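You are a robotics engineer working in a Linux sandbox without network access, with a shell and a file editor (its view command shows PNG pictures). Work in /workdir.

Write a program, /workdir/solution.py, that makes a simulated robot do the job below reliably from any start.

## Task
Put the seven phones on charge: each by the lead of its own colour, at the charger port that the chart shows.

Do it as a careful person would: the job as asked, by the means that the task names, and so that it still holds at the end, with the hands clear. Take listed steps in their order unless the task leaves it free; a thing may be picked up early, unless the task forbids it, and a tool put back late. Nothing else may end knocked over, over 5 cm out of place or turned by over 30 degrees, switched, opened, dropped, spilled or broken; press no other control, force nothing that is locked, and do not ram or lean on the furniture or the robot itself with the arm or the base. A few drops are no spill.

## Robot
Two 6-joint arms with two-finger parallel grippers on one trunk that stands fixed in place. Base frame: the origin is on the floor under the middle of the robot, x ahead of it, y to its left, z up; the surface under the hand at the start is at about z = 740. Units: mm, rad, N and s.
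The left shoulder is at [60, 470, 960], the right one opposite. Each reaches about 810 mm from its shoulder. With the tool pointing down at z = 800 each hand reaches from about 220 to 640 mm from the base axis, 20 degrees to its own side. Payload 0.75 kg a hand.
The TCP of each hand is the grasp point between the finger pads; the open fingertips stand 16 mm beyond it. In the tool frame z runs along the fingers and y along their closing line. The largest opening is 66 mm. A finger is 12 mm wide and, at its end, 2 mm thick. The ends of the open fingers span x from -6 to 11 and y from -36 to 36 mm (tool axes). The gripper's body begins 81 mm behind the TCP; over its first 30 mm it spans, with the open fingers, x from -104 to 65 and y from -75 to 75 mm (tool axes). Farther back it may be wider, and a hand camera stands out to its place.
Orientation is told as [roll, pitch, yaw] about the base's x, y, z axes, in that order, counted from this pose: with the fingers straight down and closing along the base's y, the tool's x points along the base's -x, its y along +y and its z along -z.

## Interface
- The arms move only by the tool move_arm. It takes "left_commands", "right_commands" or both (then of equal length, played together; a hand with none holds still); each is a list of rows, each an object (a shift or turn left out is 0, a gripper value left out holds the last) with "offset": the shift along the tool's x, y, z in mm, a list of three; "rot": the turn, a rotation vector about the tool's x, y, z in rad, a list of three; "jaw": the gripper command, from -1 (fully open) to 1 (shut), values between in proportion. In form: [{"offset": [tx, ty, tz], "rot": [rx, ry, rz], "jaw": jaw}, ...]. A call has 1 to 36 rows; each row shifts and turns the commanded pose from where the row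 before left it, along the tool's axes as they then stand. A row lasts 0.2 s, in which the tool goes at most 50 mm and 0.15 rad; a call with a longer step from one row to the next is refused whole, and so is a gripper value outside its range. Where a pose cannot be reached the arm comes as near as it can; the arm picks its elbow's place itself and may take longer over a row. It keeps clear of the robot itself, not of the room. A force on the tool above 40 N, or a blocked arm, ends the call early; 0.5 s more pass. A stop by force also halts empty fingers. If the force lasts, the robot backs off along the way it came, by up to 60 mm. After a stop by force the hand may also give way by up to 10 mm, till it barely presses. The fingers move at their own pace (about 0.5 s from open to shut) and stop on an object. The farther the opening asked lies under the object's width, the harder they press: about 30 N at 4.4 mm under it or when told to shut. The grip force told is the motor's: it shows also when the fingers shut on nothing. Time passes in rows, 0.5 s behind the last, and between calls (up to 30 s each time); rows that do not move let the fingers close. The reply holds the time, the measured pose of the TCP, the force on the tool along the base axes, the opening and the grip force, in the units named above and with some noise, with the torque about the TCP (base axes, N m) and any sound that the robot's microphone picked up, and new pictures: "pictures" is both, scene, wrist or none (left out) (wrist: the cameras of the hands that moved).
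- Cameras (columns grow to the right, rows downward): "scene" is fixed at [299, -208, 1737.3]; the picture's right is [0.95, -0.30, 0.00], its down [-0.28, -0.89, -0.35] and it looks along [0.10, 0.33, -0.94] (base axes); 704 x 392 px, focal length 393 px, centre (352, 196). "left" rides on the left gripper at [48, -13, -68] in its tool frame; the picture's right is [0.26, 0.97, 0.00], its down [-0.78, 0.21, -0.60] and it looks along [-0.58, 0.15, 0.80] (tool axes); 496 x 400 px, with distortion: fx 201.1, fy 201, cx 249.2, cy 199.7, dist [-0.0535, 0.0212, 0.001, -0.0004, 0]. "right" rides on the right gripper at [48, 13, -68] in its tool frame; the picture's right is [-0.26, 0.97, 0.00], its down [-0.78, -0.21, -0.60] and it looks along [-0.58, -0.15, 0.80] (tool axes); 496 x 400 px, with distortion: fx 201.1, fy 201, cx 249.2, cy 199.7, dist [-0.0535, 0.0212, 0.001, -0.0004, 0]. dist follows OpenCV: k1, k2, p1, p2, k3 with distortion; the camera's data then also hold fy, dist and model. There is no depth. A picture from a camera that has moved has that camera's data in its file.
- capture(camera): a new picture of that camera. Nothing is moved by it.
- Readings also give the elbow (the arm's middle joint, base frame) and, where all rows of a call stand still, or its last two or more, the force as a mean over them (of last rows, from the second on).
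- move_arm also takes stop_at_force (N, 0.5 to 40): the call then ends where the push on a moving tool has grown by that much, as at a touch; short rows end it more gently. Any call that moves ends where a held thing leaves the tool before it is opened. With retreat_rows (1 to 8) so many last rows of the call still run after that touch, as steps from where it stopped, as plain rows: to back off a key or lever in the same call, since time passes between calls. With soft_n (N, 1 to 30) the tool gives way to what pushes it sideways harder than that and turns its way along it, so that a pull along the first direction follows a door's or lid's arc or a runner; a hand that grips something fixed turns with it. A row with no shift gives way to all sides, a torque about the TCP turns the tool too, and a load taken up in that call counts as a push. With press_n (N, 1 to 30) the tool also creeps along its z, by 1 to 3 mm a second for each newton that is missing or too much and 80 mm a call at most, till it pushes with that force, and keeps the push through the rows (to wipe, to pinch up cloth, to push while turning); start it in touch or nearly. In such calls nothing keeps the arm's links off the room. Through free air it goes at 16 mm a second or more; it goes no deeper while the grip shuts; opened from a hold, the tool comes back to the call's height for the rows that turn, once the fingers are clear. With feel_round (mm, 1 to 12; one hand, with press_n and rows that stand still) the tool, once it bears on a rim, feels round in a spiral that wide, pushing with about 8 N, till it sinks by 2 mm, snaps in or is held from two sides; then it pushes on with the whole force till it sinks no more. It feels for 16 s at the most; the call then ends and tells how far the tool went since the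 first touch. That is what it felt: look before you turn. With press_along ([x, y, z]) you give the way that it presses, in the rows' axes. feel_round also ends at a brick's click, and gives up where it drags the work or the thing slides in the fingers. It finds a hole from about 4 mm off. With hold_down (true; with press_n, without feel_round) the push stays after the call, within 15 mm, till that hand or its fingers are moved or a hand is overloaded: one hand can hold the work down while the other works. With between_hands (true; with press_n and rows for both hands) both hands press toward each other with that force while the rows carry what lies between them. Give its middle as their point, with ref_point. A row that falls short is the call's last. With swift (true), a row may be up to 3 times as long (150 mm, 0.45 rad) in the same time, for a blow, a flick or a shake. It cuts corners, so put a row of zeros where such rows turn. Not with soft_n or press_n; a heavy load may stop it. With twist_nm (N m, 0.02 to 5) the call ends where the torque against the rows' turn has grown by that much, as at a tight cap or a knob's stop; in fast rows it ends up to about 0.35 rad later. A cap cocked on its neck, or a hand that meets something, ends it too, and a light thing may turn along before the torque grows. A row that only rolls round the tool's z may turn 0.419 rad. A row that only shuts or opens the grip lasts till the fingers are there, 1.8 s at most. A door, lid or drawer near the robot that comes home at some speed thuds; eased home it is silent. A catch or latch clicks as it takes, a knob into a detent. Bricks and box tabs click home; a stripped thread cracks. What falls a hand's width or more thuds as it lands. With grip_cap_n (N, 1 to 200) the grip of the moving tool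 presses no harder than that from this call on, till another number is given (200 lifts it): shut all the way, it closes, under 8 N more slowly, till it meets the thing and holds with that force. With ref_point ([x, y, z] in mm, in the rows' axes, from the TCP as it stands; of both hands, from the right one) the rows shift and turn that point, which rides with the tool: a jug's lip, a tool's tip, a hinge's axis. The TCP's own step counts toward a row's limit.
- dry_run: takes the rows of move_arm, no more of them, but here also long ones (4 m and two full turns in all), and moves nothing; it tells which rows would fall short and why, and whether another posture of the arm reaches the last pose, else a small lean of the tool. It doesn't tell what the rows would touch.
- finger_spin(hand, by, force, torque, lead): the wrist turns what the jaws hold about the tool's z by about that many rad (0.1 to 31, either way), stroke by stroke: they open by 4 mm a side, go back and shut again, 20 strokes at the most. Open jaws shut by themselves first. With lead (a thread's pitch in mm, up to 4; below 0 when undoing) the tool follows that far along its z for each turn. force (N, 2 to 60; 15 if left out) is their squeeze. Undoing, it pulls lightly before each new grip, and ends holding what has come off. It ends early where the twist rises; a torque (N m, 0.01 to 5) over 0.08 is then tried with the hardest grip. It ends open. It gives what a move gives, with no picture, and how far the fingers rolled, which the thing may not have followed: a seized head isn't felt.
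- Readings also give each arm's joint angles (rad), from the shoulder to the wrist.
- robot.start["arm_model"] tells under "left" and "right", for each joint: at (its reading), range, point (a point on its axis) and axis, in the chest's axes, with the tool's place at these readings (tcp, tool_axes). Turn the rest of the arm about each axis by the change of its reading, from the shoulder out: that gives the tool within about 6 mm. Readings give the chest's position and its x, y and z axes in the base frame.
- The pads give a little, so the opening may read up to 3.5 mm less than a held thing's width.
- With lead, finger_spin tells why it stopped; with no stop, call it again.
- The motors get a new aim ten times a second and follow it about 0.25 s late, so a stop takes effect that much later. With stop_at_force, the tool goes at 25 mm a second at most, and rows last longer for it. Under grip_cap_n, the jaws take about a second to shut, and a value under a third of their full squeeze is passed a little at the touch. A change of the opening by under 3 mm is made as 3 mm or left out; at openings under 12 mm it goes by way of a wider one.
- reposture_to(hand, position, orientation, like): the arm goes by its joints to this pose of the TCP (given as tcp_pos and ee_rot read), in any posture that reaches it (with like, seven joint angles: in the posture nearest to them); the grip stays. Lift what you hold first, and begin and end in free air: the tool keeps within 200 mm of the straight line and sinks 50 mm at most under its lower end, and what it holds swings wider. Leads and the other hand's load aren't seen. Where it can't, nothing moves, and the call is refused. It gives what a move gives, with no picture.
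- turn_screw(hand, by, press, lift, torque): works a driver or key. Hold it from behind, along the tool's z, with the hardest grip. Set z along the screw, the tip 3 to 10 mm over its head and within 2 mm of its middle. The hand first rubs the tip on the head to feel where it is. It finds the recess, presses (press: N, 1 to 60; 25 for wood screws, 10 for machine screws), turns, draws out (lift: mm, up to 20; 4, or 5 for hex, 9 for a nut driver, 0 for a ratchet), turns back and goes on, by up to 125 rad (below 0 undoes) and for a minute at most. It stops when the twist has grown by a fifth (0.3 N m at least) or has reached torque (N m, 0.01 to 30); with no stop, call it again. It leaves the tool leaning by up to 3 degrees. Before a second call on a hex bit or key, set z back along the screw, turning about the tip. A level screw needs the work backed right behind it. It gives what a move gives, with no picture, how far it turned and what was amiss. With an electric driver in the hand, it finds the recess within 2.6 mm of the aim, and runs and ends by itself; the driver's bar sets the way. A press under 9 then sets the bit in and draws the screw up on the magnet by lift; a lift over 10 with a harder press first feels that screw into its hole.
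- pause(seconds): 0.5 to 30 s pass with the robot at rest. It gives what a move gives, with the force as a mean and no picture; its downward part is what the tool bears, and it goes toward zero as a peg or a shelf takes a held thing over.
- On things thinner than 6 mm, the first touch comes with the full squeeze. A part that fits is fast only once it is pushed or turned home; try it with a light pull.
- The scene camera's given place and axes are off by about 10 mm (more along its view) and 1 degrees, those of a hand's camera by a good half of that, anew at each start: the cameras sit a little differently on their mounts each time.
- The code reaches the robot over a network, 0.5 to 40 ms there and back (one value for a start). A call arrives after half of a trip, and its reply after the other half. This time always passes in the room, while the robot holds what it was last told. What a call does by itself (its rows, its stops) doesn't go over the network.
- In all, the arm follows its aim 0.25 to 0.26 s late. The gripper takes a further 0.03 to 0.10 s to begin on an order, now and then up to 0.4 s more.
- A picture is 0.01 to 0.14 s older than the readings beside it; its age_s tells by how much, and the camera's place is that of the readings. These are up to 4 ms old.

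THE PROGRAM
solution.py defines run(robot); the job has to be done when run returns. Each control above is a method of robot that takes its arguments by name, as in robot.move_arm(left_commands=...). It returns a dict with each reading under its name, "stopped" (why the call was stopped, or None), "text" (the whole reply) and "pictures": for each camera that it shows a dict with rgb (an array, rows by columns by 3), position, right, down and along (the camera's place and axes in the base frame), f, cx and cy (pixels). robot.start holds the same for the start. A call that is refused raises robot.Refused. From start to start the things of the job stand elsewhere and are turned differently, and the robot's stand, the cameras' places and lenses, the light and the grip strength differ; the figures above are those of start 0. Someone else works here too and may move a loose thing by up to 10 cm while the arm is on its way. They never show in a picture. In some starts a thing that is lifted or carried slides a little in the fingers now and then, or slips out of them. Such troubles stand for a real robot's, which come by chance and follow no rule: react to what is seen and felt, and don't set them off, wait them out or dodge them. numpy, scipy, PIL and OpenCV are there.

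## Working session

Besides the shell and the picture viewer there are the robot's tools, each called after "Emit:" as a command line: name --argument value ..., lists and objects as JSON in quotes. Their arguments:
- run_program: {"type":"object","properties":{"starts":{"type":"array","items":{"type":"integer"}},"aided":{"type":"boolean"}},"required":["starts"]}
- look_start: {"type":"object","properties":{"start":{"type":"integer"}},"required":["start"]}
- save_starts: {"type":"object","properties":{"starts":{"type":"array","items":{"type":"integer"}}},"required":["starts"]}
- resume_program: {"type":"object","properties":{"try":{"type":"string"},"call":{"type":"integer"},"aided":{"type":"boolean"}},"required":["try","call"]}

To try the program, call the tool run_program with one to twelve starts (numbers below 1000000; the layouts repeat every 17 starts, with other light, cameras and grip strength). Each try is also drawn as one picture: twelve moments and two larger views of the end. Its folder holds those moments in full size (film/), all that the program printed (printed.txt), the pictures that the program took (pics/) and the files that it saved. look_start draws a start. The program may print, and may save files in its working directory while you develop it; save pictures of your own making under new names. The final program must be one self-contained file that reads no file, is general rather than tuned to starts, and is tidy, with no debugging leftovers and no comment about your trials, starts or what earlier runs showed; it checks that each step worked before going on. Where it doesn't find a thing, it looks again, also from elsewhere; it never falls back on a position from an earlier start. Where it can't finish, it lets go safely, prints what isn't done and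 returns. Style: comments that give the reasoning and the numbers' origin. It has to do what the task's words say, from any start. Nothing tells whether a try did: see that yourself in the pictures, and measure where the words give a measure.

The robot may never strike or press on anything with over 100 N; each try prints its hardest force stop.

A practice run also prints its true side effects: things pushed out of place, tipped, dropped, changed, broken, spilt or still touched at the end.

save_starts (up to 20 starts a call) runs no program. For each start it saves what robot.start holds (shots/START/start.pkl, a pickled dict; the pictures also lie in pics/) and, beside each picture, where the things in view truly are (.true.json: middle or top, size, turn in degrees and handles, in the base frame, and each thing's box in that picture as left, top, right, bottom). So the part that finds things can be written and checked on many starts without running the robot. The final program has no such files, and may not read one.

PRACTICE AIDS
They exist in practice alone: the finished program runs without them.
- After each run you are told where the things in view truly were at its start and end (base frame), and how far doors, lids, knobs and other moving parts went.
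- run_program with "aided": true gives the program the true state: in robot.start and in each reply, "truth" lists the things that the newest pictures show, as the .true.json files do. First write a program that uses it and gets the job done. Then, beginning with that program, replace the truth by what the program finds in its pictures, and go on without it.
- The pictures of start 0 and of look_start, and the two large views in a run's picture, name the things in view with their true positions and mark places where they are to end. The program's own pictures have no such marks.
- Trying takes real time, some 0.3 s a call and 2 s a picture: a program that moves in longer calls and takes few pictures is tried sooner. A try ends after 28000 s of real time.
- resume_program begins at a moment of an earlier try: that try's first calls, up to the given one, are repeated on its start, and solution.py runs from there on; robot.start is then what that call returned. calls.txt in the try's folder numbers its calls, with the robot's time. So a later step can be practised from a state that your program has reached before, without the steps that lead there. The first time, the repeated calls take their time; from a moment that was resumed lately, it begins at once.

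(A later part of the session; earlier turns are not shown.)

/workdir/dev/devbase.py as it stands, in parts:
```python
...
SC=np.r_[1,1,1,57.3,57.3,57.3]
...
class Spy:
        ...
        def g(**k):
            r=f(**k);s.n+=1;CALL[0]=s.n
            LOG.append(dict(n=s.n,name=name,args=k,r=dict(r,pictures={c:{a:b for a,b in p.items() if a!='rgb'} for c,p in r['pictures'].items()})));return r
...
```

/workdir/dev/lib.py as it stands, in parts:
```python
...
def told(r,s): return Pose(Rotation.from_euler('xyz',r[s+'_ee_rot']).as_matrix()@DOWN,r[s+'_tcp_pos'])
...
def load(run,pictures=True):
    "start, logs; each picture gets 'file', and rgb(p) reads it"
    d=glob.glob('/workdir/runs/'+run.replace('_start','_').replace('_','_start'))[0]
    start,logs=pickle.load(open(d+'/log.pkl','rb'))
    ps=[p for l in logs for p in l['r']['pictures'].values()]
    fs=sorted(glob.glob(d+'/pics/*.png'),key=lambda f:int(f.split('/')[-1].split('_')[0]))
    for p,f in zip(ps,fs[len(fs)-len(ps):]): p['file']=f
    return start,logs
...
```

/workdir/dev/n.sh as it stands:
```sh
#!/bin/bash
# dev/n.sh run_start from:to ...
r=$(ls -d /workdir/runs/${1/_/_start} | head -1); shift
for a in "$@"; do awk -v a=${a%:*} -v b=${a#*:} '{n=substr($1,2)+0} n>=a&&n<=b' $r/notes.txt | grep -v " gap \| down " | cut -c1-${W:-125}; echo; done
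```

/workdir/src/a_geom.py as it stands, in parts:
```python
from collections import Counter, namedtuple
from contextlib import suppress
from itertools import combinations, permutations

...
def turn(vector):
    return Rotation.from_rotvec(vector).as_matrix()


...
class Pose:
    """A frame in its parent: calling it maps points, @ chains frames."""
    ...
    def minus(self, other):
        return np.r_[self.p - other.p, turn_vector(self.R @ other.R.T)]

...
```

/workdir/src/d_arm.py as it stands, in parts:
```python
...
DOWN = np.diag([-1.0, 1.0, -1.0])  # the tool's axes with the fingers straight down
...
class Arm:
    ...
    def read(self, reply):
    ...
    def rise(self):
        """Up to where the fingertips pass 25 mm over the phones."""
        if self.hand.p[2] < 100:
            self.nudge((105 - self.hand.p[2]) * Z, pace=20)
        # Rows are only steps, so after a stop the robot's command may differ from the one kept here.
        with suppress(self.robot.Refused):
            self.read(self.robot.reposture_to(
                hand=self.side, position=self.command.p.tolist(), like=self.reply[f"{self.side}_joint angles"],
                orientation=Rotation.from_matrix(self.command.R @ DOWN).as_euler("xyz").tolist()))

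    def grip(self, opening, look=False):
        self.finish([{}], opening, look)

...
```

```bash
cd /workdir; cat > dev/t54.py <<'E'
exec(open('/workdir/dev/lib.py').read())
run=sys.argv[1];s=sys.argv[2];a,b=map(int,sys.argv[3:5])
start,logs=load(run)
cmd=told(start,s)
for l in logs:
    ar=l['args'];r=l['r']
    if ar.get('hand')==s and 'position' in ar: cmd=Pose(Rotation.from_euler('xyz',ar['orientation']).as_matrix()@DOWN,ar['position']);k='REP'
    elif s+'_commands' in ar:
        k=len(ar[s+'_commands'])
        for row in ar[s+'_commands']: cmd=cmd@Pose(turn(np.round(row.get('rot',[0,0,0]),3)),np.round(row.get('offset',[0,0,0]),1))
        if r['stopped']: cmd=told(r,s)
    else: continue
    if a<=l['n']<=b: print(l['n'],k,told(r,s).p.round(),(cmd.minus(told(r,s))*SC).round(1),np.round(r[s+'_force']),r[s+'_opening'],(r['stopped'] or '')[:20])
E
python3 dev/t54.py 027_22 left 1 132; 
```

```text
1 10 [ 302.  448. 1000.] [-1.6  1.7 -0.2  0.6 -0.2 -0.1] [ 5. -2.  2.] 66.0 
13 9 [399. 401. 852.] [ 1.3 -0.7 -2.5  0.5  0.1 -0. ] [-6.  2.  1.] 66.0 
14 3 [399. 401. 852.] [ 0.9 -0.6 -2.3  0.5  0.2 -0. ] [-5.  2.  1.] 34.0 
15 15 [422. 152. 906.] [-1.5 -1.7  4.5 -0.9  0.  -0.2] [ 5. -6. -2.] 66.0 
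16 5 [446. 174. 878.] [ 0.9 -1.3 -2.  -0.2  0.2 -0.1] [-5.  4.  1.] 66.0 
17 7 [476. 219. 857.] [ 1.9 -0.8 -2.3 -0.   0.2 -0.1] [-6.  4.  0.] 66.0 
18 7 [429. 248. 838.] [ 0.6  0.6  3.5 -0.3 -0.6 -0. ] [ 7. -4. -3.] 66.0 
19 15 [426. 138. 825.] [-0.8 -3.3 -1.6 -0.4  0.2  0. ] [-3.  6.  1.] 66.0 
20 5 [438. 177. 801.] [ 0.1 -0.5  5.4 -1.  -0.2  0.3] [ 4. -5. -3.] 66.0 
21 5 [435. 179. 838.] [ 2.3 -3.2  8.9 -1.1 -0.5 -0. ] [-0. -1. -5.] 66.0 
22 REP [434. 179. 837.] [ 3.8 -3.   9.8 -0.9 -1.1 -0.2] [-1. -0. -1.] 66.0 
23 15 [491. 431. 888.] [ 5.4 -0.1  6.8 -0.2 -1.2 -0.4] [-7.  0. -0.] 66.0 
24 7 [364. 430. 887.] [ 2.4 -2.1  7.2 -0.1 -1.5 -0.1] [ 6.  1. -1.] 66.0 
25 9 [358. 214. 889.] [ 4.8 -4.6  6.2 -0.7 -0.9  0.3] [-5.  4.  0.] 66.0 
26 8 [490. 211. 887.] [ 5.3 -0.4  9.3 -0.8 -1.2  0.1] [-8.  4. -0.] 66.0 
27 10 [407.  -1. 876.] [ 5.  -2.5 11.7 -1.4 -1.2  0.4] [-4.  6.  0.] 66.0 
28 5 [334.  -2. 874.] [ 1.6 -5.6 25.2 -2.4 -1.4 -0.2] [ 3. -4. -3.] 66.0 
29 17 [299. 448. 995.] [ 1.   1.6  5.1  0.1 -1.1  0.2] [ 4. -2.  2.] 66.0 
33 16 [495. 112. 832.] [ 4.  -2.8 11.8 -1.  -1.3  0. ] [-10.   8.   0.] 66.0 
34 7 [370.  35. 845.] [ 3.4 -3.7 22.3 -2.  -1.4  0.2] [ 5. -7. -2.] 66.0 
35 12 [463. 111. 817.] [ 4.  -4.8 21.5 -1.5 -1.8  0.2] [ 6. -8. -4.] 23.6 
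36 4 [465. 110. 797.] [ 2.1 -2.7  6.1 -0.7 -0.8  0.1] [ 0. -1.  3.] 23.6 
37 4 [463. 112. 762.] [ 3.9 -4.2  7.  -0.8 -0.9  0.1] [-5.  7.  4.] 23.6 
38 4 [465. 109. 761.] [ 5.5 -4.7 10.1 -0.9 -1.  -0.3] [-6.  7.  3.] 23.6 
39 4 [466. 108. 761.] [ 5.8 -4.5  9.7 -1.  -1.1 -0.2] [-6.  7.  2.] 23.6 
40 4 [466. 108. 758.] [ 6.3 -4.6  9.4 -1.1 -1.2 -0.2] [-6.  6.  2.] 23.6 
41 4 [466. 108. 755.] [ 6.8 -4.5  8.6 -1.1 -1.3 -0.1] [-6.  6.  4.] 23.5 
42 3 [466. 108. 755.] [ 6.3 -4.4  8.6 -1.  -1.2  0. ] [-4.  5.  4.] 11.8 
43 4 [464. 110. 758.] [ 8.2 -7.3 23.9 -1.9 -1.8 -0.1] [ 2. -4. -4.] 11.8 
44 8 [316.  36. 758.] [ 1.6 -7.4 18.1 -2.1 -0.9 -0.3] [ 3. -8. -4.] 11.8 
45 3 [318.  32. 757.] [ 0.8 -3.5  6.8 -0.9 -0.6  0. ] [ 0. -2.  3.] 11.8 
46 4 [318.  32. 757.] [ 0.6 -3.4  5.8 -0.8 -0.6  0.1] [0. 0. 4.] 11.8 
47 3 [318.  33. 756.] [ 0.9 -4.4  6.7 -0.9 -0.5 -0.2] [-2.  5.  3.] 23.9 
48 6 [296.  35. 784.] [-0.2 -7.5 17.5 -1.8 -0.9 -0.5] [ 3. -7. -4.] 23.8 
49 5 [295.  37. 837.] [ 1.2 -9.7 20.7 -2.5 -1.1 -0.5] [ 1. -1. -4.] 23.8 
50 REP [295.  37. 837.] [ 1.2 -9.6 20.3 -2.6 -1.1 -0.6] [ 1.  0. -4.] 23.8 
51 9 [401.  69. 837.] [ 3.1 -4.1  8.9 -1.2 -0.6 -0.3] [-8.  8.  1.] 65.7 
52 4 [444.  58. 860.] [ 3.  -4.6 10.8 -1.1 -1.2  0.1] [-7.  8.  0.] 65.7 
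53 6 [344. -10. 872.] [ 3.8 -5.3 27.6 -2.7 -1.6  0.5] [ 1. -1. -4.] 65.7 
54 5 [415. -15. 879.] [ 1.3 -2.  10.1 -0.8 -1.   0.3] [-1.  2.  2.] 65.7 
55 7 [401. 112. 827.] [ 2.9 -3.3 18.5 -1.3 -1.4 -0.2] [ 8. -7. -2.] 65.7 
56 15 [300. 449. 996.] [-0.   0.7  4.1  0.2 -1.  -0. ] [ 5. -2.  0.] 65.7 
77 17 [407.  21. 827.] [ 3.7 -3.7 10.7 -1.1 -1.1  0.3] [-6. 12.  1.] 27.7 
78 4 [409.  19. 795.] [ 2.3 -1.9  7.4 -0.8 -0.8  0.2] [ 1. -0.  2.] 27.7 
79 4 [408.  21. 761.] [ 1.9 -3.3  7.3 -0.6 -0.7  0.2] [ 0. -2.  2.] 27.7 
80 4 [409.  21. 761.] [ 2.8 -6.4 10.4 -1.1 -0.8 -0.2] [-7. 12.  2.] 27.7 
81 4 [410.  19. 760.] [ 2.  -6.4 10.5 -1.1 -0.7 -0.4] [-6. 12.  2.] 27.7 
82 4 [410.  18. 757.] [ 1.7 -6.7  9.7 -1.1 -0.7 -0.4] [-5. 10.  3.] 27.7 
83 4 [410.  18. 754.] [ 1.4 -6.9  8.8 -1.2 -0.7 -0.3] [-5. 11.  3.] 27.5 
84 3 [411.  17. 754.] [ 1.1 -6.   8.8 -0.9 -0.6 -0. ] [-2.  6.  3.] 15.9 
85 7 [409.  20. 807.] [ 2.9 -8.6 28.1 -2.6 -1.6 -0.5] [ 1. -1. -4.] 15.9 
86 9 [436. 101. 809.] [ 5.9 -3.3 20.2 -1.5 -1.5 -0.3] [ 5. -6. -4.] 15.9 
87 5 [442. 100. 777.] [ 5.8 -1.3  6.7 -0.8 -0.7  0.6] [-3.  1.  2.] 15.9 
88 4 [455. 102. 763.] [ 6.5 -3.6  8.9 -0.7 -1.   0. ] [-4.  4.  3.] 15.9 
89 4 [467. 100. 768.] [ 6.5 -3.7  9.7 -0.7 -0.9  0.1] [-5.  5.  2.] 15.9 
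90 4 [470.  98. 771.] [ 7.1 -3.2  9.5 -0.7 -0.9  0.1] [-5.  5.  2.] 15.9 
91 4 [474.  98. 772.] [ 6.8 -3.6  9.4 -0.7 -1.1  0.1] [-7.  6.  2.] 15.9 
92 4 [475.  98. 772.] [ 7.2 -3.1  9.5 -0.7 -0.9  0.1] [-6.  5.  2.] 15.9 
93 4 [478.  98. 772.] [ 6.8 -3.2  9.8 -0.7 -1.   0.1] [-5.  6.  2.] 15.9 
94 4 [478.  98. 772.] [ 7.2 -3.2 10.1 -0.7 -1.   0.1] [-6.  5.  1.] 15.9 
95 4 [479.  97. 772.] [ 7.  -2.6 10.2 -0.8 -1.   0.2] [-7.  5.  2.] 15.9 
96 4 [480.  98. 772.] [ 7.1 -2.6 10.3 -0.8 -1.   0.2] [-6.  6.  2.] 15.8 
97 4 [480.  97. 772.] [ 8.  -2.3 10.4 -0.8 -1.   0.2] [-7.  5.  2.] 15.8 
98 4 [481.  97. 772.] [ 8.5 -1.8 10.6 -0.7 -1.1  0.2] [-8.  6.  3.] 15.8 
99 4 [481.  97. 772.] [ 9.4 -1.2 10.8 -0.7 -1.2  0.2] [-8.  6.  2.] 15.8 
100 3 [481.  97. 772.] [13.8  2.1 12.2 -0.9 -1.6  0.8] [-9.  6.  2.] 15.8 
101 3 [483.  97. 772.] [18.   5.6 13.9 -1.3 -1.9  1.1] [-12.   7.   2.] 15.8 
102 3 [484.  97. 772.] [23.6  8.8 15.6 -1.2 -2.3  1.4] [-14.   8.   3.] 15.8 
103 3 [485.  97. 772.] [28.1 12.3 17.5 -1.5 -2.7  1.6] [-13.   3.   3.] 15.8 
104 3 [487.  97. 772.] [32.5 15.7 19.  -1.5 -3.   2.2] [-15.   6.   0.] 15.8 
105 3 [489.  97. 772.] [36.6 19.1 21.  -1.3 -3.1  2.6] [-19.   7.   3.] 15.8 
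106 3 [490.  97. 772.] [48.9 26.4 24.5 -1.7 -4.   3.2] [-30.  13.   7.] 15.8 
107 8 [489.  97. 772.] [ 7.9 -1.  11.4 -1.4 -1.3  0. ] [-4. -1.  6.] 15.8 
108 3 [493.  97. 772.] [ 4.5 -0.8 11.  -0.5 -0.9  0.2] [ 2. -4.  0.] 27.8 
109 5 [473. 101. 802.] [ 2.3 -6.7 20.9 -1.8 -1.6  0. ] [ 5. -6. -3.] 27.8 
110 5 [472. 103. 838.] [ 3.8 -8.4 25.1 -2.1 -2.  -0.6] [ 1. -0. -4.] 27.8 
111 REP [472. 103. 838.] [ 3.8 -8.3 24.8 -2.1 -2.  -0.6] [-0.  0. -4.] 27.8 
112 16 [300. 450. 996.] [-0.3  0.2  4.2 -0.2 -0.7 -0. ] [ 5. -1.  1.] 27.8 
115 21 [466. -75. 829.] [ 3.5 -4.3 16.4 -1.7 -1.2  0. ] [-7. 10.  2.] 23.8 
116 4 [468. -78. 800.] [ 3.  -0.9  9.5 -1.  -0.8  0.5] [ 0. -0.  3.] 23.8 
117 4 [468. -76. 766.] [ 3.6 -1.9 10.6 -1.  -0.6  0.3] [-1.  1.  3.] 23.8 
118 4 [469. -78. 767.] [ 6.8 -2.9 15.  -1.1 -1.   0.2] [-7.  9.  2.] 23.8 
119 4 [471. -79. 768.] [ 7.2 -3.4 14.4 -1.1 -1.   0.2] [-7. 10.  3.] 23.8 
120 4 [473. -78. 764.] [ 7.  -4.5 15.  -1.2 -1.1  0.2] [-7. 10.  3.] 23.8 
121 4 [474. -80. 762.] [ 6.3 -3.8 14.2 -1.1 -0.9  0.2] [-7. 10.  4.] 23.8 
122 3 [474. -80. 762.] [ 6.  -3.4 14.2 -1.  -1.1  0.3] [-7. 10.  3.] 11.8 
123 8 [474. -76. 814.] [ 5.9 -7.3 37.2 -2.9 -2.1 -0.3] [ 2. -2. -4.] 11.8 
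124 9 [485.  16. 804.] [ 7.5 -2.5 26.9 -2.2 -1.7  0.8] [  7. -10.  -4.] 11.8 
125 4 [490.  18. 796.] [ 7.8 -3.5 12.4 -1.5 -1.2  0.2] [-6.  8.  3.] 11.8 
126 4 [492.   7. 794.] [22.6  6.9 12.1 -1.2 -2.1  0.7] [-21.  17.   9.] 11.8 
127 6 [492.  -9. 796.] [0. 0. 0. 0. 0. 0.] [ 5. -9.  3.] 11.9 stopped in row 6 (le
128 4 [489.  -6. 795.] [-6.7 -3.5  1.3  0.1  0.3 -0.1] [  9. -11.  -0.] 11.8 
129 5 [484.  -1. 814.] [-1.3 -8.3 15.9 -1.1 -0.9 -0.5] [ 2. -3. -4.] 11.8 
130 8 [439.  75. 824.] [-2.4 -4.1  6.5 -0.4 -0.6 -0. ] [ 6. -7. -4.] 11.8 
131 6 [440.  75. 768.] [-2.5 -2.4 -4.9  0.5  0.  -0.2] [-2.  4.  4.] 11.8 
132 4 [439.  76. 754.] [-2.1 -2.9 -4.5  0.4 -0.1 -0.2] [-4.  6.  4.] 11.8 
```

```bash
cd /workdir; python3 dev/t54.py 025_5 left 1 130 | head -75
```

```text
1 10 [302. 448. 997.] [-1.9  2.1  2.7  0.5 -0.3  0.1] [ 5. -2.  2.] 66.0 
12 9 [398. 403. 848.] [ 2.2 -3.3  2.3  0.6 -0.1 -0.1] [-6.  2.  1.] 66.0 
13 3 [398. 403. 848.] [ 1.9 -2.9  2.4  0.5 -0.  -0. ] [-5.  2.  1.] 34.1 
14 15 [422. 148. 902.] [-1.6  2.1  7.9 -1.  -0.2  0. ] [ 5. -5. -3.] 66.0 
15 5 [445. 173. 876.] [ 2.3 -0.4 -0.8 -0.2  0.2 -0.2] [-4.  4.  1.] 66.0 
16 7 [475. 216. 856.] [ 3.5  2.4 -1.2 -0.1 -0.2  0.1] [-6.  3.  0.] 66.0 
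17 7 [428. 247. 837.] [ 1.1  1.4  4.3 -0.4 -0.5  0.1] [ 6. -3. -3.] 66.0 
18 15 [426. 138. 825.] [-1.  -3.6 -1.5 -0.1  0.1 -0.2] [-4.  6.  2.] 66.0 
19 5 [438. 175. 800.] [-0.3  0.6  6.  -0.6 -0.3 -0.2] [ 5. -6. -3.] 66.0 
20 5 [435. 179. 839.] [ 2.4 -2.9  7.9 -0.8 -0.6 -0.4] [ 2. -1. -4.] 66.0 
21 15 [498. 427. 893.] [ 2.6  3.8  0.9  0.4 -0.1 -0.2] [-8.  0.  1.] 66.0 
22 7 [373. 427. 892.] [-3.4  1.8  1.2  0.8 -0.5 -0. ] [ 8. -0. -1.] 66.0 
23 9 [366. 210. 896.] [ 1.6 -1.5 -0.7  0.   0.1  0.3] [-5.  4.  0.] 66.0 
24 8 [498. 212. 896.] [ 0.7 -0.8 -0.6 -0.  -0.2 -0.1] [-9.  4. -0.] 66.0 
25 10 [414.  -2. 886.] [ 1.6 -2.4  3.3 -0.3 -0.2  0.4] [-7.  9. -0.] 66.0 
26 5 [340.  -6. 887.] [-1.1 -2.2 12.4 -1.5 -0.2 -0.4] [ 3. -3. -1.] 66.0 
27 17 [300. 448. 997.] [-0.1  2.5  2.9  0.9 -0.  -0.1] [ 4. -1.  2.] 66.0 
31 16 [501. 110. 846.] [ 1.6 -0.6 -1.6 -0.5 -0.1  0.3] [-10.   8.   0.] 66.0 
32 7 [378.  32. 852.] [-0.5 -0.4 14.3 -1.6 -0.9  0. ] [ 1. -3. -3.] 66.0 
33 12 [468. 108. 828.] [-1.7 -2.  11.2 -1.  -1.  -0. ] [ 8. -8. -3.] 24.2 
34 4 [470. 107. 807.] [-3.3  0.1 -4.1 -0.2  0.1 -0.1] [-2.  2.  2.] 24.2 
35 4 [469. 109. 768.] [-2.4 -1.1  1.5 -0.4 -0.  -0.1] [-5.  6.  3.] 24.2 
36 4 [470. 108. 768.] [-4.6 -0.8 -2.  -0.   0.3 -0.2] [-0.  2.  2.] 24.2 
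37 4 [469. 107. 762.] [-4.8  0.  -3.3  0.1  0.4 -0.3] [ 1. -0.  3.] 24.2 
38 4 [468. 107. 759.] [-4.9  0.6 -4.6  0.2  0.4 -0.2] [ 1. -1.  2.] 24.2 
39 4 [468. 108. 754.] [-4.4  0.5 -4.8  0.1  0.4 -0.2] [-0. -1.  4.] 24.2 
40 3 [468. 108. 754.] [-4.6  0.7 -4.8  0.1  0.5 -0.2] [ 0. -1.  4.] 11.7 
41 7 [463. 114. 810.] [ 0.2 -5.3 13.7 -1.4 -0.9 -0.2] [ 0. -0. -5.] 11.7 
42 8 [320.  32. 823.] [-2.3 -4.6  8.4 -1.1  0.2 -0.3] [ 3. -8. -4.] 11.7 
43 6 [322.  28. 767.] [-3.9 -0.1 -3.2 -0.1  0.6  0. ] [0. 1. 3.] 11.7 
44 4 [322.  29. 756.] [-3.8 -0.5 -3.2 -0.2  0.6  0.1] [-1.  3.  5.] 11.7 
45 3 [322.  31. 756.] [-3.6 -2.9 -3.3 -0.8  0.7 -0.1] [-4.  8.  8.] 23.1 
46 5 [299.  30. 782.] [-3.7 -3.4  9.2 -1.3  0.3 -0.3] [ 3. -7. -4.] 23.9 
47 5 [296.  34. 837.] [-0.8 -6.4 12.3 -2.   0.  -0.4] [-0.  0. -4.] 23.9 
48 10 [408.  68. 846.] [-0.4 -2.5 -1.1 -0.5  0.4 -0.3] [-8.  7.  2.] 65.5 
49 6 [344. -26. 867.] [ 0.6 -1.6  3.5 -0.6 -0.   0.6] [-6. 11.  0.] 65.5 
50 9 [369.  63. 831.] [-2.9 -2.9  9.8 -1.2 -0.4 -0.2] [ 4. -7. -3.] 23.9 
51 4 [370.  61. 809.] [-3.5 -0.4 -3.6  0.3  0.6  0.2] [0. 1. 3.] 23.9 
52 4 [371.  65. 772.] [-2.7 -3.8 -0.7 -0.3  0.3 -0. ] [-2.  5.  4.] 23.9 
53 4 [370.  62. 767.] [-3.7 -4.  -0.8 -0.5  0.2 -0.1] [-3.  7.  2.] 23.9 
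54 4 [369.  61. 764.] [-3.5 -3.2 -2.1 -0.4  0.4 -0.2] [-0.  4.  3.] 23.9 
55 4 [369.  62. 758.] [-3.7 -3.8 -0.8 -0.6  0.3 -0.1] [-2.  5.  2.] 23.9 
56 4 [369.  61. 757.] [-3.8 -3.5 -1.7 -0.5  0.4 -0.1] [-2.  5.  5.] 23.9 
57 3 [369.  61. 757.] [-3.7 -3.  -1.4 -0.3  0.4 -0.2] [-2.  3.  5.] 11.7 
58 4 [367.  63. 762.] [-2.2 -5.5 11.1 -1.1 -0.1 -0.8] [ 2. -3. -5.] 11.7 
59 7 [314. -39. 775.] [-5.2 -4.5  0.2 -1.   0.6  0.3] [-2.  9.  3.] 11.7 
60 3 [313. -40. 762.] [-4.5 -3.5  1.1 -0.6  0.3  0.1] [-2.  7.  3.] 11.7 
61 4 [314. -42. 758.] [-5.  -2.1 -1.8 -0.3  0.5  0.2] [-2.  8.  5.] 11.7 
62 3 [314. -41. 756.] [-5.2 -3.   0.1 -0.6  0.6  0.2] [-3.  8.  3.] 23.9 
63 5 [292. -37. 780.] [-5.9 -7.1 14.9 -1.7  0.5  0.2] [  4. -10.  -5.] 23.9 
64 5 [290. -37. 836.] [-4.6 -7.4 18.3 -2.   0.  -0.4] [-0. -0. -4.] 23.9 
65 19 [302. 448. 998.] [-1.5  2.1  2.1  0.6  0.2 -0.2] [ 5. -2.  1.] 23.9 
85 17 [408.  27. 838.] [ 0.6 -2.4 -0.5 -0.6 -0.2  0.3] [-4.  8.  2.] 27.8 
86 4 [411.  24. 806.] [-1.5  1.  -3.2 -0.3  0.2  0.3] [-1.  2.  2.] 27.8 
87 4 [411.  23. 773.] [-2.5  1.8 -3.8  0.2  0.3  0.2] [-0. -0.  2.] 27.8 
88 4 [411.  25. 763.] [-3.3  2.2 -2.7  0.2  0.3  0.2] [ 0. -1.  1.] 27.8 
89 4 [410.  26. 761.] [-2.9  1.7 -2.7  0.1  0.3  0.1] [ 0. -1.  2.] 27.8 
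90 4 [409.  27. 757.] [-2.6  1.  -2.4  0.   0.2  0.2] [-0. -0.  3.] 27.8 
91 4 [409.  26. 755.] [-2.3  1.2 -3.2  0.2  0.3  0.3] [ 1. -1.  1.] 27.8 
92 3 [410.  27. 754.] [-2.5  0.9 -2.7  0.1  0.5  0.4] [ 1. -3.  4.] 15.9 
93 7 [407.  32. 809.] [-0.3 -4.7 16.  -1.8 -0.6 -0.1] [ 2. -3. -4.] 15.9 
94 6 [440.  98. 823.] [ 1.3 -0.8  7.7 -1.  -0.6 -0.3] [ 5. -8. -3.] 15.9 
95 5 [448.  97. 789.] [-0.1  0.6 -4.6 -0.4  0.4  0.5] [-2.  2.  4.] 15.9 
96 5 [462. 100. 773.] [ 0.8 -0.6 -1.7 -0.3 -0.4  0.4] [-5.  6.  2.] 15.9 
97 4 [468.  98. 771.] [ 0.6  1.1 -1.  -0.1 -0.1  0.4] [-2.  1.  2.] 15.9 
98 4 [471. 100. 772.] [ 1.2  0.  -1.3  0.   0.   0.2] [-5.  4.  2.] 15.9 
99 4 [474. 100. 771.] [ 2.  -0.1 -0.7  0.  -0.   0.2] [-5.  6.  3.] 15.9 
100 4 [476.  99. 772.] [ 2.6 -0.1 -1.5 -0.  -0.   0.2] [-6.  5.  2.] 15.9 
101 4 [479.  98. 772.] [ 1.6  0.6 -1.6 -0.  -0.   0.2] [-6.  6.  2.] 15.9 
102 4 [480.  99. 771.] [ 1.1  0.1 -0.9 -0.1 -0.1  0.2] [-5.  5.  3.] 15.9 
103 4 [481.  98. 771.] [ 1.1  1.1 -0.6 -0.1 -0.   0.2] [-6.  5.  2.] 15.9 
104 4 [481.  98. 771.] [ 1.7  2.  -0.3 -0.  -0.1  0.3] [-6.  5.  3.] 15.9 
105 4 [481.  98. 771.] [ 2.7  2.5  0.1 -0.1 -0.1  0.3] [-6.  4.  3.] 15.9 
106 4 [481.  98. 771.] [ 3.6  3.1  0.4 -0.1 -0.1  0.4] [-8.  6.  4.] 15.9 
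107 3 [482.  98. 771.] [ 7.9  6.4  1.9 -0.3 -0.5  0.8] [-5.  2.  1.] 15.9 
```

```bash
cd /workdir; python3 - <<'E'
import re
p='src/d_arm.py';s=open(p).read()
a=s.index("        # Rows are only steps, so after a stop");b=s.index("    def grip(self, opening")
s=s[:a]+"\n"+s[b:]
open(p,'w').write(s)
p='src/a_geom.py';s=open(p).read().replace("from contextlib import suppress\n","");open(p,'w').write(s)
p='dev/lib.py';s=open(p).read();open(p,'w').write(s)
E
sed -n 255,272p src/d_arm.py
cat > dev/t55.py <<'E'
exec(open('/workdir/dev/lib.py').read())
for run in sys.argv[1:]:
    start,logs=load(run)
    print(run,[(t['name'],t['centre']) for t in start['truth'] if 'ms' in t['name'] or 'micro' in t['name']])
    for l in logs:
        r=l['r']
        for s in('left','right'):
            if s+'_commands' in l['args'] and r[s+'_tcp_pos'][2]<800 and (r[s+'_tcp_pos'][1]<-230 or r[s+'_tcp_pos'][1]>480): print(l['n'],s,r[s+'_tcp_pos'],r[s+'_opening'],end='; ')
    print()
E
python3 dev/t55.py 027_31 027_64 027_21 027_32 | cut -c1-900; ls runs/027_start31; tail -5 runs/027_start31/printed.txt
```

```text
    def descend(self, hand):
        """From just above this pose: down in short steps, each correcting the last. Returns whether it got there."""
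        for height, gain in ((11, 0.8), (7.5, 0.6), (4, 0.5), (0.7, 0.4)):
            self.nudge((hand.p + height * Z - self.hand.p) * [gain, gain, 1])
            note('  down', height, self.hand.minus(hand) * SC, self.force)  #dev
        return self.hand.p[2] < hand.p[2] + 3.5  # a cord's thickness would be 4

    def rise(self):
        """Up to where the fingertips pass 25 mm over the phones."""
        if self.hand.p[2] < 100:
            self.nudge((105 - self.hand.p[2]) * Z, pace=20)

    def grip(self, opening, look=False):
        self.finish([{}], opening, look)

    def ease(self, hand):
        """Degrees to spare at this pose before the wrist's dead point, a joint's stop or a straight elbow."""
        q = self.joints_for(hand)
027_31 []
140 right [361.1, -418.3, 769.6] 15.0; 141 right [358.9, -419.8, 765.0] 15.0; 142 right [361.4, -420.0, 764.1] 14.8; 143 right [364.5, -419.8, 763.9] 14.2; 144 right [367.2, -419.8, 763.6] 13.3; 145 right [373.8, -419.2, 763.6] 0.0; 146 right [373.6, -419.2, 763.9] 0.0; 147 right [278.2, -359.7, 764.2] 0.0; 148 right [278.0, -358.8, 764.6] 14.8; 918 right [425.7, -236.1, 768.3] 24.0; 919 right [423.7, -236.1, 765.2] 24.0; 920 right [425.4, -233.6, 763.3] 24.0; 921 right [424.4, -233.7, 759.8] 24.0; 922 right [425.3, -232.8, 757.7] 23.7; 923 right [425.7, -232.4, 757.6] 11.8; 
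027_64 []
685 right [477.6, -234.9, 766.5] 23.2; 686 right [477.9, -234.6, 764.3] 23.2; 687 right [478.0, -234.5, 762.5] 23.2; 688 right [479.3, -232.1, 760.5] 23.2; 689 right [479.1, -232.2, 757.2] 22.9; 690 right [479.5, -231.2, 756.9] 12.1; 747 right [321.2, -233.4, 770.9] 27.5; 748 right [320.2, -233.1, 769.0] 27.5; 749 right [318.5, -233.5, 763.6] 27.5; 750 right [318.4, -233.5, 761.4] 27.5; 751 right [318.3, -233.3, 758.9] 27.5; 752 right [318.6, -233.0, 758.9] 12.1; 753 right [318.8, -232.5, 759.1] 27.0; 754 right [300.7, -230.3, 794.8] 27.0; 806 right [318.0, -236.0, 770.6] 27.0; 807 right [323.1, -230.5, 767.4] 27.0; 808 right [324.6, -231.0, 766.7] 27.0; 809 right [325.6, -232.1, 760.4] 27.0; 810 right [325.8, -231.8, 758.6] 26.6; 811 right [326.7, -231.1, 758.4] 11.9; 812 right [327.1, -232.0, 758.8] 26.6; 819 right [362.9, -403.5, 769.1] 15.1; 820 right [362.0, -403.2, 767.3] 15.1; 821
027_21 []
457 right [369.8, -340.4, 770.5] 15.2; 458 right [369.4, -341.6, 766.5] 15.2; 459 right [370.4, -342.4, 763.6] 14.9; 460 right [370.8, -342.6, 763.4] 14.6; 461 right [373.2, -342.0, 762.8] 14.3; 462 right [376.0, -341.7, 763.2] 0.0; 463 right [376.0, -341.6, 763.5] 0.0; 464 right [355.8, -267.2, 763.4] 0.0; 465 right [355.9, -267.4, 763.9] 14.9; 466 right [345.1, -268.2, 794.3] 14.9; 528 right [357.8, -255.8, 768.0] 14.6; 529 right [357.1, -256.2, 766.2] 14.6; 530 right [356.2, -255.9, 763.5] 14.6; 531 right [357.4, -254.8, 763.1] 14.9; 532 right [360.2, -252.5, 762.8] 15.5; 533 right [364.6, -249.4, 763.1] 0.0; 534 right [364.5, -249.3, 763.4] 0.0; 
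027_32 []
748 right [360.6, -402.0, 768.5] 14.9; 749 right [359.6, -403.8, 767.1] 14.9; 750 right [359.6, -403.9, 763.4] 14.2; 751 right [360.9, -403.6, 762.9] 13.9; 752 right [364.1, -403.3, 763.2] 13.9; 
calls.txt
film
film.png
job1005.pkl
job1023.pkl
job1040.pkl
job1066.pkl
job112.pkl
job1137.pkl
job136.pkl
job151.pkl
job178.pkl
job202.pkl
job216.pkl
job22.pkl
job240.pkl
job249.pkl
job286.pkl
job31.pkl
job321.pkl
job330.pkl
job367.pkl
job384.pkl
job409.pkl
job444.pkl
job453.pkl
job49.pkl
job497.pkl
job535.pkl
job544.pkl
job584.pkl
job619.pkl
job628.pkl
job647.pkl
job673.pkl
job703.pkl
job717.pkl
job736.pkl
job755.pkl
job769.pkl
job789.pkl
job827.pkl
job837.pkl
job855.pkl
job86.pkl
job914.pkl
job950.pkl
job960.pkl
job995.pkl
log.pkl
mos
notes.txt
over
pics
printed.txt
snaps
solution.py
The narrow purple plug: the fingers are 6.9 mm apart, which is not the plug's width.
The narrow purple plug: the fingers are 6.9 mm apart, which is not the plug's width.
The narrow purple plug: the fingers are 6.9 mm apart, which is not the plug's width.
The narrow blue plug: stopped in row 5 (left hand): the force on the tool passed its limit at 40 N (the readings are from after the stop); the commanded pose is now the measured one.
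All seven phones are on charge.
```

```bash
cd /workdir; grep -n "def wood_in" -A22 src/*.py; ls runs/027_start23 runs/027_start23/pics
```

```text
src/c_plugs.py:17:def wood_in(picture):
src/c_plugs.py-18-    """The table's colour in this picture, or None if little of it shows."""
src/c_plugs.py-19-    r, g, b = picture.rgb.reshape(-1, 3).T
src/c_plugs.py-20-    wood = (r > 1.08 * g) & (r < 1.4 * g) & (g > 1.2 * b) & (g < 2 * b) & (b > 40) & (r < 250)
src/c_plugs.py-21-    return np.median(picture.rgb.reshape(-1, 3)[wood], 0) if wood.mean() > 0.1 else None
src/c_plugs.py-22-
src/c_plugs.py-23-
src/c_plugs.py-24-def likeness(picture, colour):
src/c_plugs.py-25-    """From -1 to 1: how surely each pixel has this colour."""
src/c_plugs.py-26-    if colour not in picture.likeness:
src/c_plugs.py-27-        here = tint(picture.balanced)
src/c_plugs.py-28-
src/c_plugs.py-29-        # Sheen pales a colour and shade deepens it, so each is a stretch of a ray on the wheel.
src/c_plugs.py-30-        def distance(rgb, palest=0.72, deepest=1.5):
src/c_plugs.py-31-            ray = tint(rgb)
src/c_plugs.py-32-            depth = np.clip(here @ ray / (ray @ ray + 1e-6), palest, deepest)
src/c_plugs.py-33-            return np.hypot(here[..., 0] - depth * ray[0], here[..., 1] - depth * ray[1])
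src/c_plugs.py-34-
src/c_plugs.py-35-        rivals = [distance(rgb) for name, rgb in COLOURS.items() if name != colour] + [distance(WOOD, 0.85, 1.2)]
src/c_plugs.py-36-        margin = np.min(rivals, 0) - distance(COLOURS[colour])
src/c_plugs.py-37-        # Black things have any tint, and bare metal has that of white.
src/c_plugs.py-38-        lit = (picture.balanced.max(-1) / max(COLOURS[colour]) - (0.45 if colour == "white" else 0.25)) / 0.1
src/c_plugs.py-39-        picture.likeness[colour] = np.clip(np.minimum(margin / 0.05, lit), -1, 1).astype(np.float32)
runs/027_start23:
calls.txt
film
film.png
log.pkl
notes.txt
pics
printed.txt
solution.py

runs/027_start23/pics:
000_left.json
000_left.png
000_right.json
000_right.png
000_scene.json
000_scene.png
002_right.json
002_right.png
```

```bash
cd /workdir; python3 - <<'E'
import cv2,numpy as np
a=cv2.imread('runs/027_start23/pics/002_right.png');b=cv2.imread('runs/027_start23/pics/000_left.png');c=cv2.imread('runs/027_start23/pics/000_scene.png')
c=cv2.resize(c,(int(704*400/392),400))
cv2.imwrite('v/a.png',np.hstack([a,b,c]))
for im in (a,b):
    px=im.reshape(-1,3)[:,::-1].astype(float);r,g,bb=px.T
    print(np.median(px,0),np.percentile(r/g.clip(1),[10,50,90]),np.percentile(g/bb.clip(1),[10,50,90]),(r>=250).mean())
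E
W=200 dev/n.sh 027_31 134:150; cat src/c_plugs.py
```

```text
[254. 246. 174.] [0.95743672 1.         1.13839286] [0.98039216 1.28140704 1.4566474 ] 0.5522681451612903
[152. 132.  89.] [1.00854701 1.07142857 1.22758621] [1.04109589 1.11538462 1.5875    ] 0.00015120967741935485
#136 ===== tug blue narrow
#138   drag 84.97 bare [-146.27 -505.74    2.  ] -83.86 [-245.87 -448.24    2.  ] [-199.11 -465.95    2.  ] right 0.00 0
#145   shut 0.00 21.10 [10.14  1.57  7.75  0.54 -1.07  0.19]



# ---------------------------------------------------------------- colours and plugs

# The leads' colours in a picture that is balanced so that the table's wood reads WOOD.
WOOD = np.array([200.0, 165.0, 110.0])
COLOURS = {"red": (200, 64, 60), "white": (237, 237, 237), "green": (76, 156, 88), "yellow": (226, 192, 62),
           "blue": (68, 108, 195), "purple": (135, 88, 174), "orange": (228, 116, 58)}


def tint(rgb):
    """Place on the colour wheel, the same in light and shade."""
    r, g, b = np.moveaxis(np.asarray(rgb, np.float32), -1, 0)
    return np.stack([r - g, (r + g - 2 * b) / 3 ** 0.5], -1) / (r + g + b + 10)[..., None]


def wood_in(picture):
    """The table's colour in this picture, or None if little of it shows."""
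    r, g, b = picture.rgb.reshape(-1, 3).T
    wood = (r > 1.08 * g) & (r < 1.4 * g) & (g > 1.2 * b) & (g < 2 * b) & (b > 40) & (r < 250)
    return np.median(picture.rgb.reshape(-1, 3)[wood], 0) if wood.mean() > 0.1 else None


def likeness(picture, colour):
    """From -1 to 1: how surely each pixel has this colour."""
    if colour not in picture.likeness:
        here = tint(picture.balanced)

        # Sheen pales a colour and shade deepens it, so each is a stretch of a ray on the wheel.
        def distance(rgb, palest=0.72, deepest=1.5):
            ray = tint(rgb)
            depth = np.clip(here @ ray / (ray @ ray + 1e-6), palest, deepest)
            return np.hypot(here[..., 0] - depth * ray[0], here[..., 1] - depth * ray[1])

        rivals = [distance(rgb) for name, rgb in COLOURS.items() if name != colour] + [distance(WOOD, 0.85, 1.2)]
        margin = np.min(rivals, 0) - distance(COLOURS[colour])
        # Black things have any tint, and bare metal has that of white.
        lit = (picture.balanced.max(-1) / max(COLOURS[colour]) - (0.45 if colour == "white" else 0.25)) / 0.1
        picture.likeness[colour] = np.clip(np.minimum(margin / 0.05, lit), -1, 1).astype(np.float32)
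    return picture.likeness[colour]


def lead_likeness(picture, colour):
    """The same, less what only passes for this lead: bare tongues, and other leads' rims blurred into the wood."""
    like = likeness(picture, colour).copy()
    rims = {"orange": ["red"], "purple": ["blue"], "white": ["blue", "purple", "green"], "yellow": ["green"]}
    for other in rims.get(colour, []):
        like[cv2.dilate(likeness(picture, other), np.ones((5, 5))) > np.maximum(like - 0.9, -0.3)] = -1
    if colour == "white":
        _, labels, boxes, _ = cv2.connectedComponentsWithStats((like > 0).astype(np.uint8))
        like[(boxes[:, 2:4].max(1) < 18)[labels]] = -1
    return like


# A plug's frame: the origin is where the tongue leaves the body, x runs out along the tongue.
# The bodies are boxes with rounded edges; sizes in mm as measured in pictures.
Plug = namedtuple("Plug", "name length width height tongue tip_width tip_height")
WIDE = Plug("wide", 27.3, 16.4, 8.75, 9.0, 12.0, 2.7)
NARROW = Plug("narrow", 25.5, 12.7, 8.0, 6.5, 8.3, 0.7)
BARE = Plug("bare", 0.0, 4.0, 4.0, 0.0, 0.0, 0.0)  # a spot on the cord, for taking hold there
ROOT, TIP = 1, 2  # tags of the edges where the tongue comes into view and where it ends
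ROUNDING, SLEEVE, CORD = 1.15, 10.0, 390.0  # edge radius; lengths of the cord's sleeves and of the cord


def corners(low, high):
    return np.array([[x, y, z] for x in (low[0], high[0]) for y in (low[1], high[1]) for z in (low[2], high[2])], float)


def body_corners(plug, grown=0.0):
    half = np.array([0, plug.width / 2, plug.height / 2]) + grown
    return corners(-half - plug.length * X, half)


def plug_outline(plug, eye, without=None):
    """The outline as seen from `eye` (plug frame), less where the cord crosses it and less one tag."""
    edges, axes = Edges(), np.eye(3)
    half = np.array([plug.length, plug.width, plug.height]) / 2 - ROUNDING
    for a, b, c in ((0, 1, 2), (1, 2, 0), (2, 0, 1)):
        for s, t in ((1, 1), (1, -1), (-1, 1), (-1, -1)):
            core = s * half[b] * axes[b] + t * half[c] * axes[c] - plug.length / 2 * X
            view = (eye - core) * (1 - axes[a])
            lean = ROUNDING / max(np.linalg.norm(view), ROUNDING)
            for side in (1, -1):
                out = lean * unit(view) + side * np.sqrt(1 - lean ** 2) * np.cross(axes[a], unit(view))
                if out[b] * s > 0 and out[c] * t > 0:
                    middle, reach = core + ROUNDING * out, (half[a] - 0.3) * axes[a]
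                    edges.line(middle - reach, middle + reach, -out, int(2 * half[a]))
    tip, half = np.array([plug.tongue, 0, plug.tip_height / 2]), plug.tip_width / 2
    # Seen flatly from behind, the body hides the whole tongue.
    sight = tip + (eye - tip) * (plug.height / 2 - tip[2]) / max(eye[2] - tip[2], 1)
    if sight[0] > 0.7:
        edges.tags[(edges.points[:, 0] > -ROUNDING) & (abs(edges.points[:, 1] - sight[1]) < half)] = ROOT
        edges.line(tip - 0.9 * half * Y, tip + 0.9 * half * Y, -X, int(2 * half), tag=TIP)
    rays = unit(eye - edges.points)
    cord = np.outer(np.linspace(-plug.length - SLEEVE - 10, -plug.length - 1, 12), X)
    apart = np.linalg.norm(np.cross(cord[:, None] - edges.points, rays), axis=2).min(0)
    edges.rows = edges.rows[(apart > 4) & (edges.tags != without)]
    return edges


def fit_plug(picture, camera, colour, plug, guess, prior, reach=4.0, hidden=None):
    """Refines a plug's pose in the frame that `camera` is given in."""
    hidden = cv2.dilate(picture.fingers if hidden is None else hidden, np.ones((3, 3)), iterations=2)

    def eye(pose):
        return pose.inv() @ camera

    def usable(_camera, _edges, uv):
        return sample(hidden, uv) == 0

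    # The colour's likeness pulls in from afar; the picture's own edges are then more exact.
    like = 50 * cv2.GaussianBlur(likeness(picture, colour), (0, 0), 1)
    fits = []
    # A bright tongue passes for part of a white body, a dull one does not; both are tried.
    for vague, exact in ((TIP, None), (ROOT, None)) if colour == "white" else ((TIP, TIP),):
        pose = guess
        for image, reaches, without in ((like, (reach, reach), vague), (like, (3, 2), vague),
                                        (picture.balanced, (1.5, 1.5, 1.2), exact)):
            views = [(picture, image, plug_outline(plug, eye(pose).p, without), usable)]
            fit = fit_edges(views, guess, prior, reaches, pose, eye, faint=6.0, bloom=0.15)
            pose = fit.pose
        fits.append(fit)
    return max(fits, key=lambda fit: fit.share)


def overspill(picture, camera, colour, plug, pose):
    """Along what part of the outline the colour goes on outside it, as when one face passes for the body."""
    eye = pose.inv() @ camera
    uv, inward, _ = plug_outline(plug, eye.p).project(picture, eye)
    return (sample(likeness(picture, colour), uv - 3 * inward) > 0).mean()


class Sighting(namedtuple("Sighting", "score plug pose")):
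    @property
    def middle(self):
        return self.pose(-self.plug.length / 2 * X)


def match_body(patch, colour, slant):
    """Score and pose of a plug's middle in a top view of likeness, 1 px to the mm, about its centre."""
    plug = Plug("either", *(np.add(WIDE[1:], NARROW[1:]) / 2))
    matches = []
    for heading in np.arange(0, 360, 10) * DEG:
        pose = Pose(turn(heading * Z)) @ Pose(p=plug.length / 2 * X)

        def shape(points):
            flat = pose(points)[:, :2] - points[:, 2:] * slant
            hull = cv2.convexHull(np.round(8 * (flat[:, ::-1] + 45)).astype(np.int32))
            return cv2.fillConvexPoly(np.zeros((91, 91), np.uint8), hull, 1, shift=3) > 0

        body, rim = shape(body_corners(plug, -1.0)), shape(body_corners(plug, 3.0))
        # The cord tells the back from the front.
        cord = shape(corners([-plug.length - SLEEVE - 5, -1, -1], [-plug.length, 1, 1])) & ~body
        rim &= ~shape(body_corners(plug, 1.0)) & ~shape(corners([-plug.length - SLEEVE, -4, -3], [0, 4, 3]))
        if colour == "white":
            rim &= ~shape(corners([0, -6, -2], [plug.tongue, 6, 2]))
        kernel = 0.45 * body / body.sum() - 0.4 * rim / rim.sum() + 0.15 * cord / max(cord.sum(), 1)
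        score = cv2.matchTemplate(patch, kernel.astype(np.float32), cv2.TM_CCORR)
        i, j = np.unravel_index(np.argmax(score), score.shape)
        matches.append((float(score[i, j]), Pose(pose.R, [i - 15, j - 15, 0])))
    return max(matches, key=lambda match: match[0])


def table_view(picture, camera, points, steep):
    """Pixels of points on the table, and which of them show, at an elevation whose sine is over `steep`."""
    uv = picture.pixels(camera.inv()(points))
    rays = camera.p - points
    return uv, (picture.inside(uv) & (sample(picture.fingers, uv) == 0) & (unit(rays)[..., 2] > steep)
                & (np.linalg.norm(rays, axis=-1) < 380) & ~on_station(camera.p, points))


def shows(picture, camera, colour, plug, pose):
    """Whether the plug's colour fills most of what should show of its top."""
    top = np.mgrid[2 - plug.length:-2:10j, -4:4:5j, 3:4].reshape(3, -1).T
    uv = picture.pixels(camera.inv()(pose(top)))
    uv = uv[picture.inside(uv) & (sample(picture.fingers, uv) == 0)]
    return len(uv) > 0 and (sample(likeness(picture, colour), uv) > 0).mean() > 0.4


def spot_plugs(picture, camera, colour, kinds, around, level, covered):
    """Plugs of this colour within 170 mm of `around`, best first, on the table or the charger's top."""
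    low = around - 170
    x, y = np.mgrid[:340, :340]
    ground = np.stack([x + low[0], y + low[1], np.full(x.shape, level + 4.0)], -1)
    # Flatter than 20 degrees, or from afar, a plug is too few pixels to judge.
    uv, seen = table_view(picture, camera, ground, steep=0.33)
    seen &= sample(covered, uv) == 0
    if level:
        seen &= (ground[..., 0] > -25) & (abs(ground[..., 1]) < CHARGER_HALF + 15)
    like = np.pad(sample(likeness(picture, colour), uv) * seen, 70)
    # Cords are 4 mm thick and vanish under this opening; bodies do not.
    lumps = cv2.morphologyEx((like > 0).astype(np.uint8), cv2.MORPH_OPEN, cv2.getStructuringElement(2, (9, 9)))
    sightings = []
    for _ in range(8):
        if not lumps.any():
            break
        i, j = np.unravel_index(np.argmax(cv2.blur(lumps.astype(np.float32), (15, 15)) * lumps), lumps.shape)
        middle = np.array([low[0] + i - 70, low[1] + j - 70, level + 4.0])
        ray = camera.p - middle
        score, match = match_body(like[i - 60:i + 61, j - 60:j + 61], colour, ray[:2] / ray[2])
        cv2.circle(lumps, (int(j), int(i)), 12, 0, -1)
        cv2.circle(lumps, (int(j + match.p[1]), int(i + match.p[0])), 20, 0, -1)
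        if score > 0.55:
            # Colour bleeds too much to tell the two kinds apart; their edges do it.
            fits = {plug: fit_plug(picture, camera, colour, plug, match.shifted(middle) @ Pose(p=plug.length / 2 * X),
                                   spread(3, 3, 1, 3 * DEG, 3 * DEG, 10 * DEG)) for plug in kinds}
            plug = max(fits, key=lambda kind: fits[kind].share)
            sightings.append(Sighting((score + fits[plug].share) / 2, plug, fits[plug].pose))
    # One body also matches, less well, when it is taken the wrong way round or half off.
    sightings.sort(key=lambda sighting: -sighting.score)
    return [one for k, one in enumerate(sightings) if one.score > 0.55
            and all(np.linalg.norm(one.middle - better.middle) > 14 for better in sightings[:k])]


def trace_cord(picture, camera, colour, start, headings):
    """The way of a cord over the table, in 5 mm steps, from a point on it for as far as it shows.

    A beam search keeps the smooth ways that stay on the cord's colour; so it goes straight on at crossings.
    """
    # A step on the cord gains 1, one on bare wood loses 0.7, and one where it may be hidden loses little.
    hidden = picture.fingers | (np.max([likeness(picture, other) for other in COLOURS], 0) > 0)
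    gains = np.clip(lead_likeness(picture, colour) + 0.3, np.where(hidden, -0.1, -0.7), 1).astype(np.float32)
    gains[[0, -1]] = gains[:, [0, -1]] = -0.1
    start = camera.p + (start - camera.p) * (camera.p[2] - 2) / (camera.p[2] - start[2])
    bends = np.arange(-24, 25, 8) * DEG
    paths, scores = np.tile(start, (len(headings), 1, 1)), np.zeros(len(headings))
    best = 0, paths[0]
    for _ in range(int(CORD / 5)):
        parent = np.repeat(np.arange(len(paths)), len(bends))
        headings = (headings[:, None] + bends).ravel()
        heads = paths[parent, -1] + 5 * np.c_[np.cos(headings), np.sin(headings), 0 * headings]
        walked = (np.linalg.norm(paths[parent] - heads[:, None], axis=2) < 4).any(1)
        gain = np.where(walked, -0.5, sample(gains, picture.pixels(camera.inv()(heads))))
        scores = scores[parent] + gain - 2 * np.resize(bends, len(heads)) ** 2
        ranked = np.argsort(-scores)
        _, firsts = np.unique(np.c_[heads[:, :2] / 2, headings / 0.2][ranked].round(), axis=0, return_index=True)
        keep = ranked[np.sort(firsts)[:300]]
        paths = np.concatenate([paths[parent[keep]], heads[keep, None]], 1)
        headings, scores = headings[keep], scores[keep]
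        if scores[0] > best[0]:
            best = scores[0], paths[0]
    return best[1]
```

View /workdir/v/a.png

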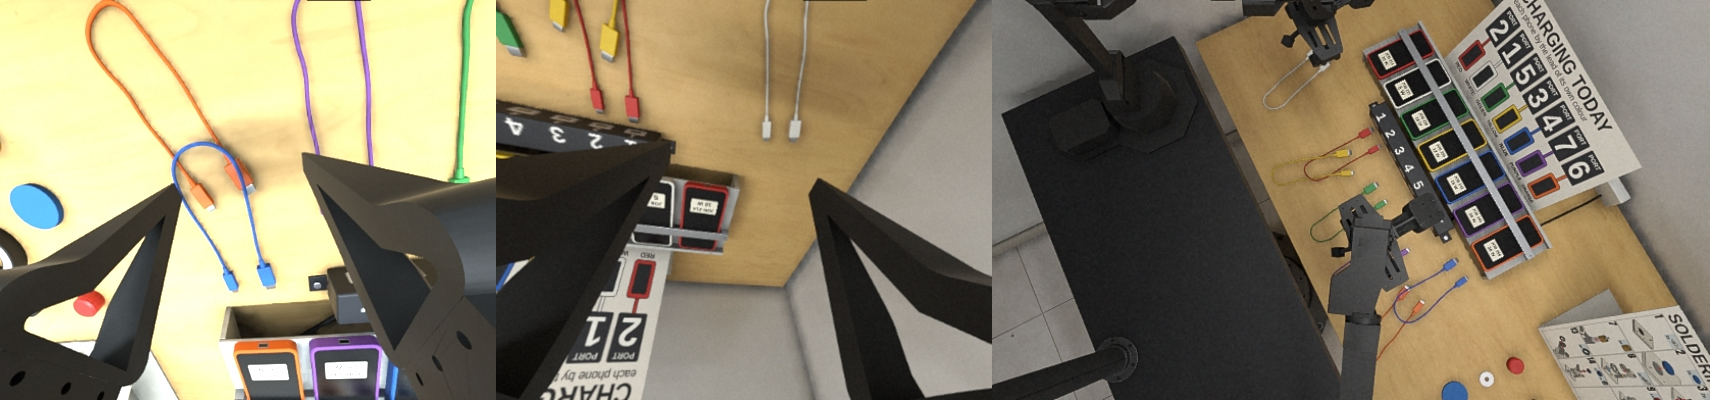

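Emit:
save_starts --starts '[100,101,102,103,104,105,106,107,108,109,110,111,112,113,114,115,116,117,118,119]'

```text
shots/100: start.pkl, pics/000_scene.true.json, pics/000_right.true.json, pics/000_left.true.json
shots/101: start.pkl, pics/000_scene.true.json, pics/000_right.true.json, pics/000_left.true.json
shots/102: start.pkl, pics/000_scene.true.json, pics/000_right.true.json, pics/000_left.true.json
shots/103: start.pkl, pics/000_scene.true.json, pics/000_right.true.json, pics/000_left.true.json
shots/104: start.pkl, pics/000_scene.true.json, pics/000_right.true.json, pics/000_left.true.json
shots/105: start.pkl, pics/000_scene.true.json, pics/000_right.true.json, pics/000_left.true.json
shots/106: start.pkl, pics/000_scene.true.json, pics/000_right.true.json, pics/000_left.true.json
shots/107: start.pkl, pics/000_scene.true.json, pics/000_right.true.json, pics/000_left.true.json
shots/108: start.pkl, pics/000_scene.true.json, pics/000_right.true.json, pics/000_left.true.json
shots/109: start.pkl, pics/000_scene.true.json, pics/000_right.true.json, pics/000_left.true.json
shots/110: start.pkl, pics/000_scene.true.json, pics/000_right.true.json, pics/000_left.true.json
shots/111: start.pkl, pics/000_scene.true.json, pics/000_right.true.json, pics/000_left.true.json
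shots/112: start.pkl, pics/000_scene.true.json, pics/000_right.true.json, pics/000_left.true.json
shots/113: start.pkl, pics/000_scene.true.json, pics/000_right.true.json, pics/000_left.true.json
shots/114: start.pkl, pics/000_scene.true.json, pics/000_right.true.json, pics/000_left.true.json
shots/115: start.pkl, pics/000_scene.true.json, pics/000_right.true.json, pics/000_left.true.json
shots/116: start.pkl, pics/000_scene.true.json, pics/000_right.true.json, pics/000_left.true.json
shots/117: start.pkl, pics/000_scene.true.json, pics/000_right.true.json, pics/000_left.true.json
shots/118: start.pkl, pics/000_scene.true.json, pics/000_right.true.json, pics/000_left.true.json
shots/119: start.pkl, pics/000_scene.true.json, pics/000_right.true.json, pics/000_left.true.json
```

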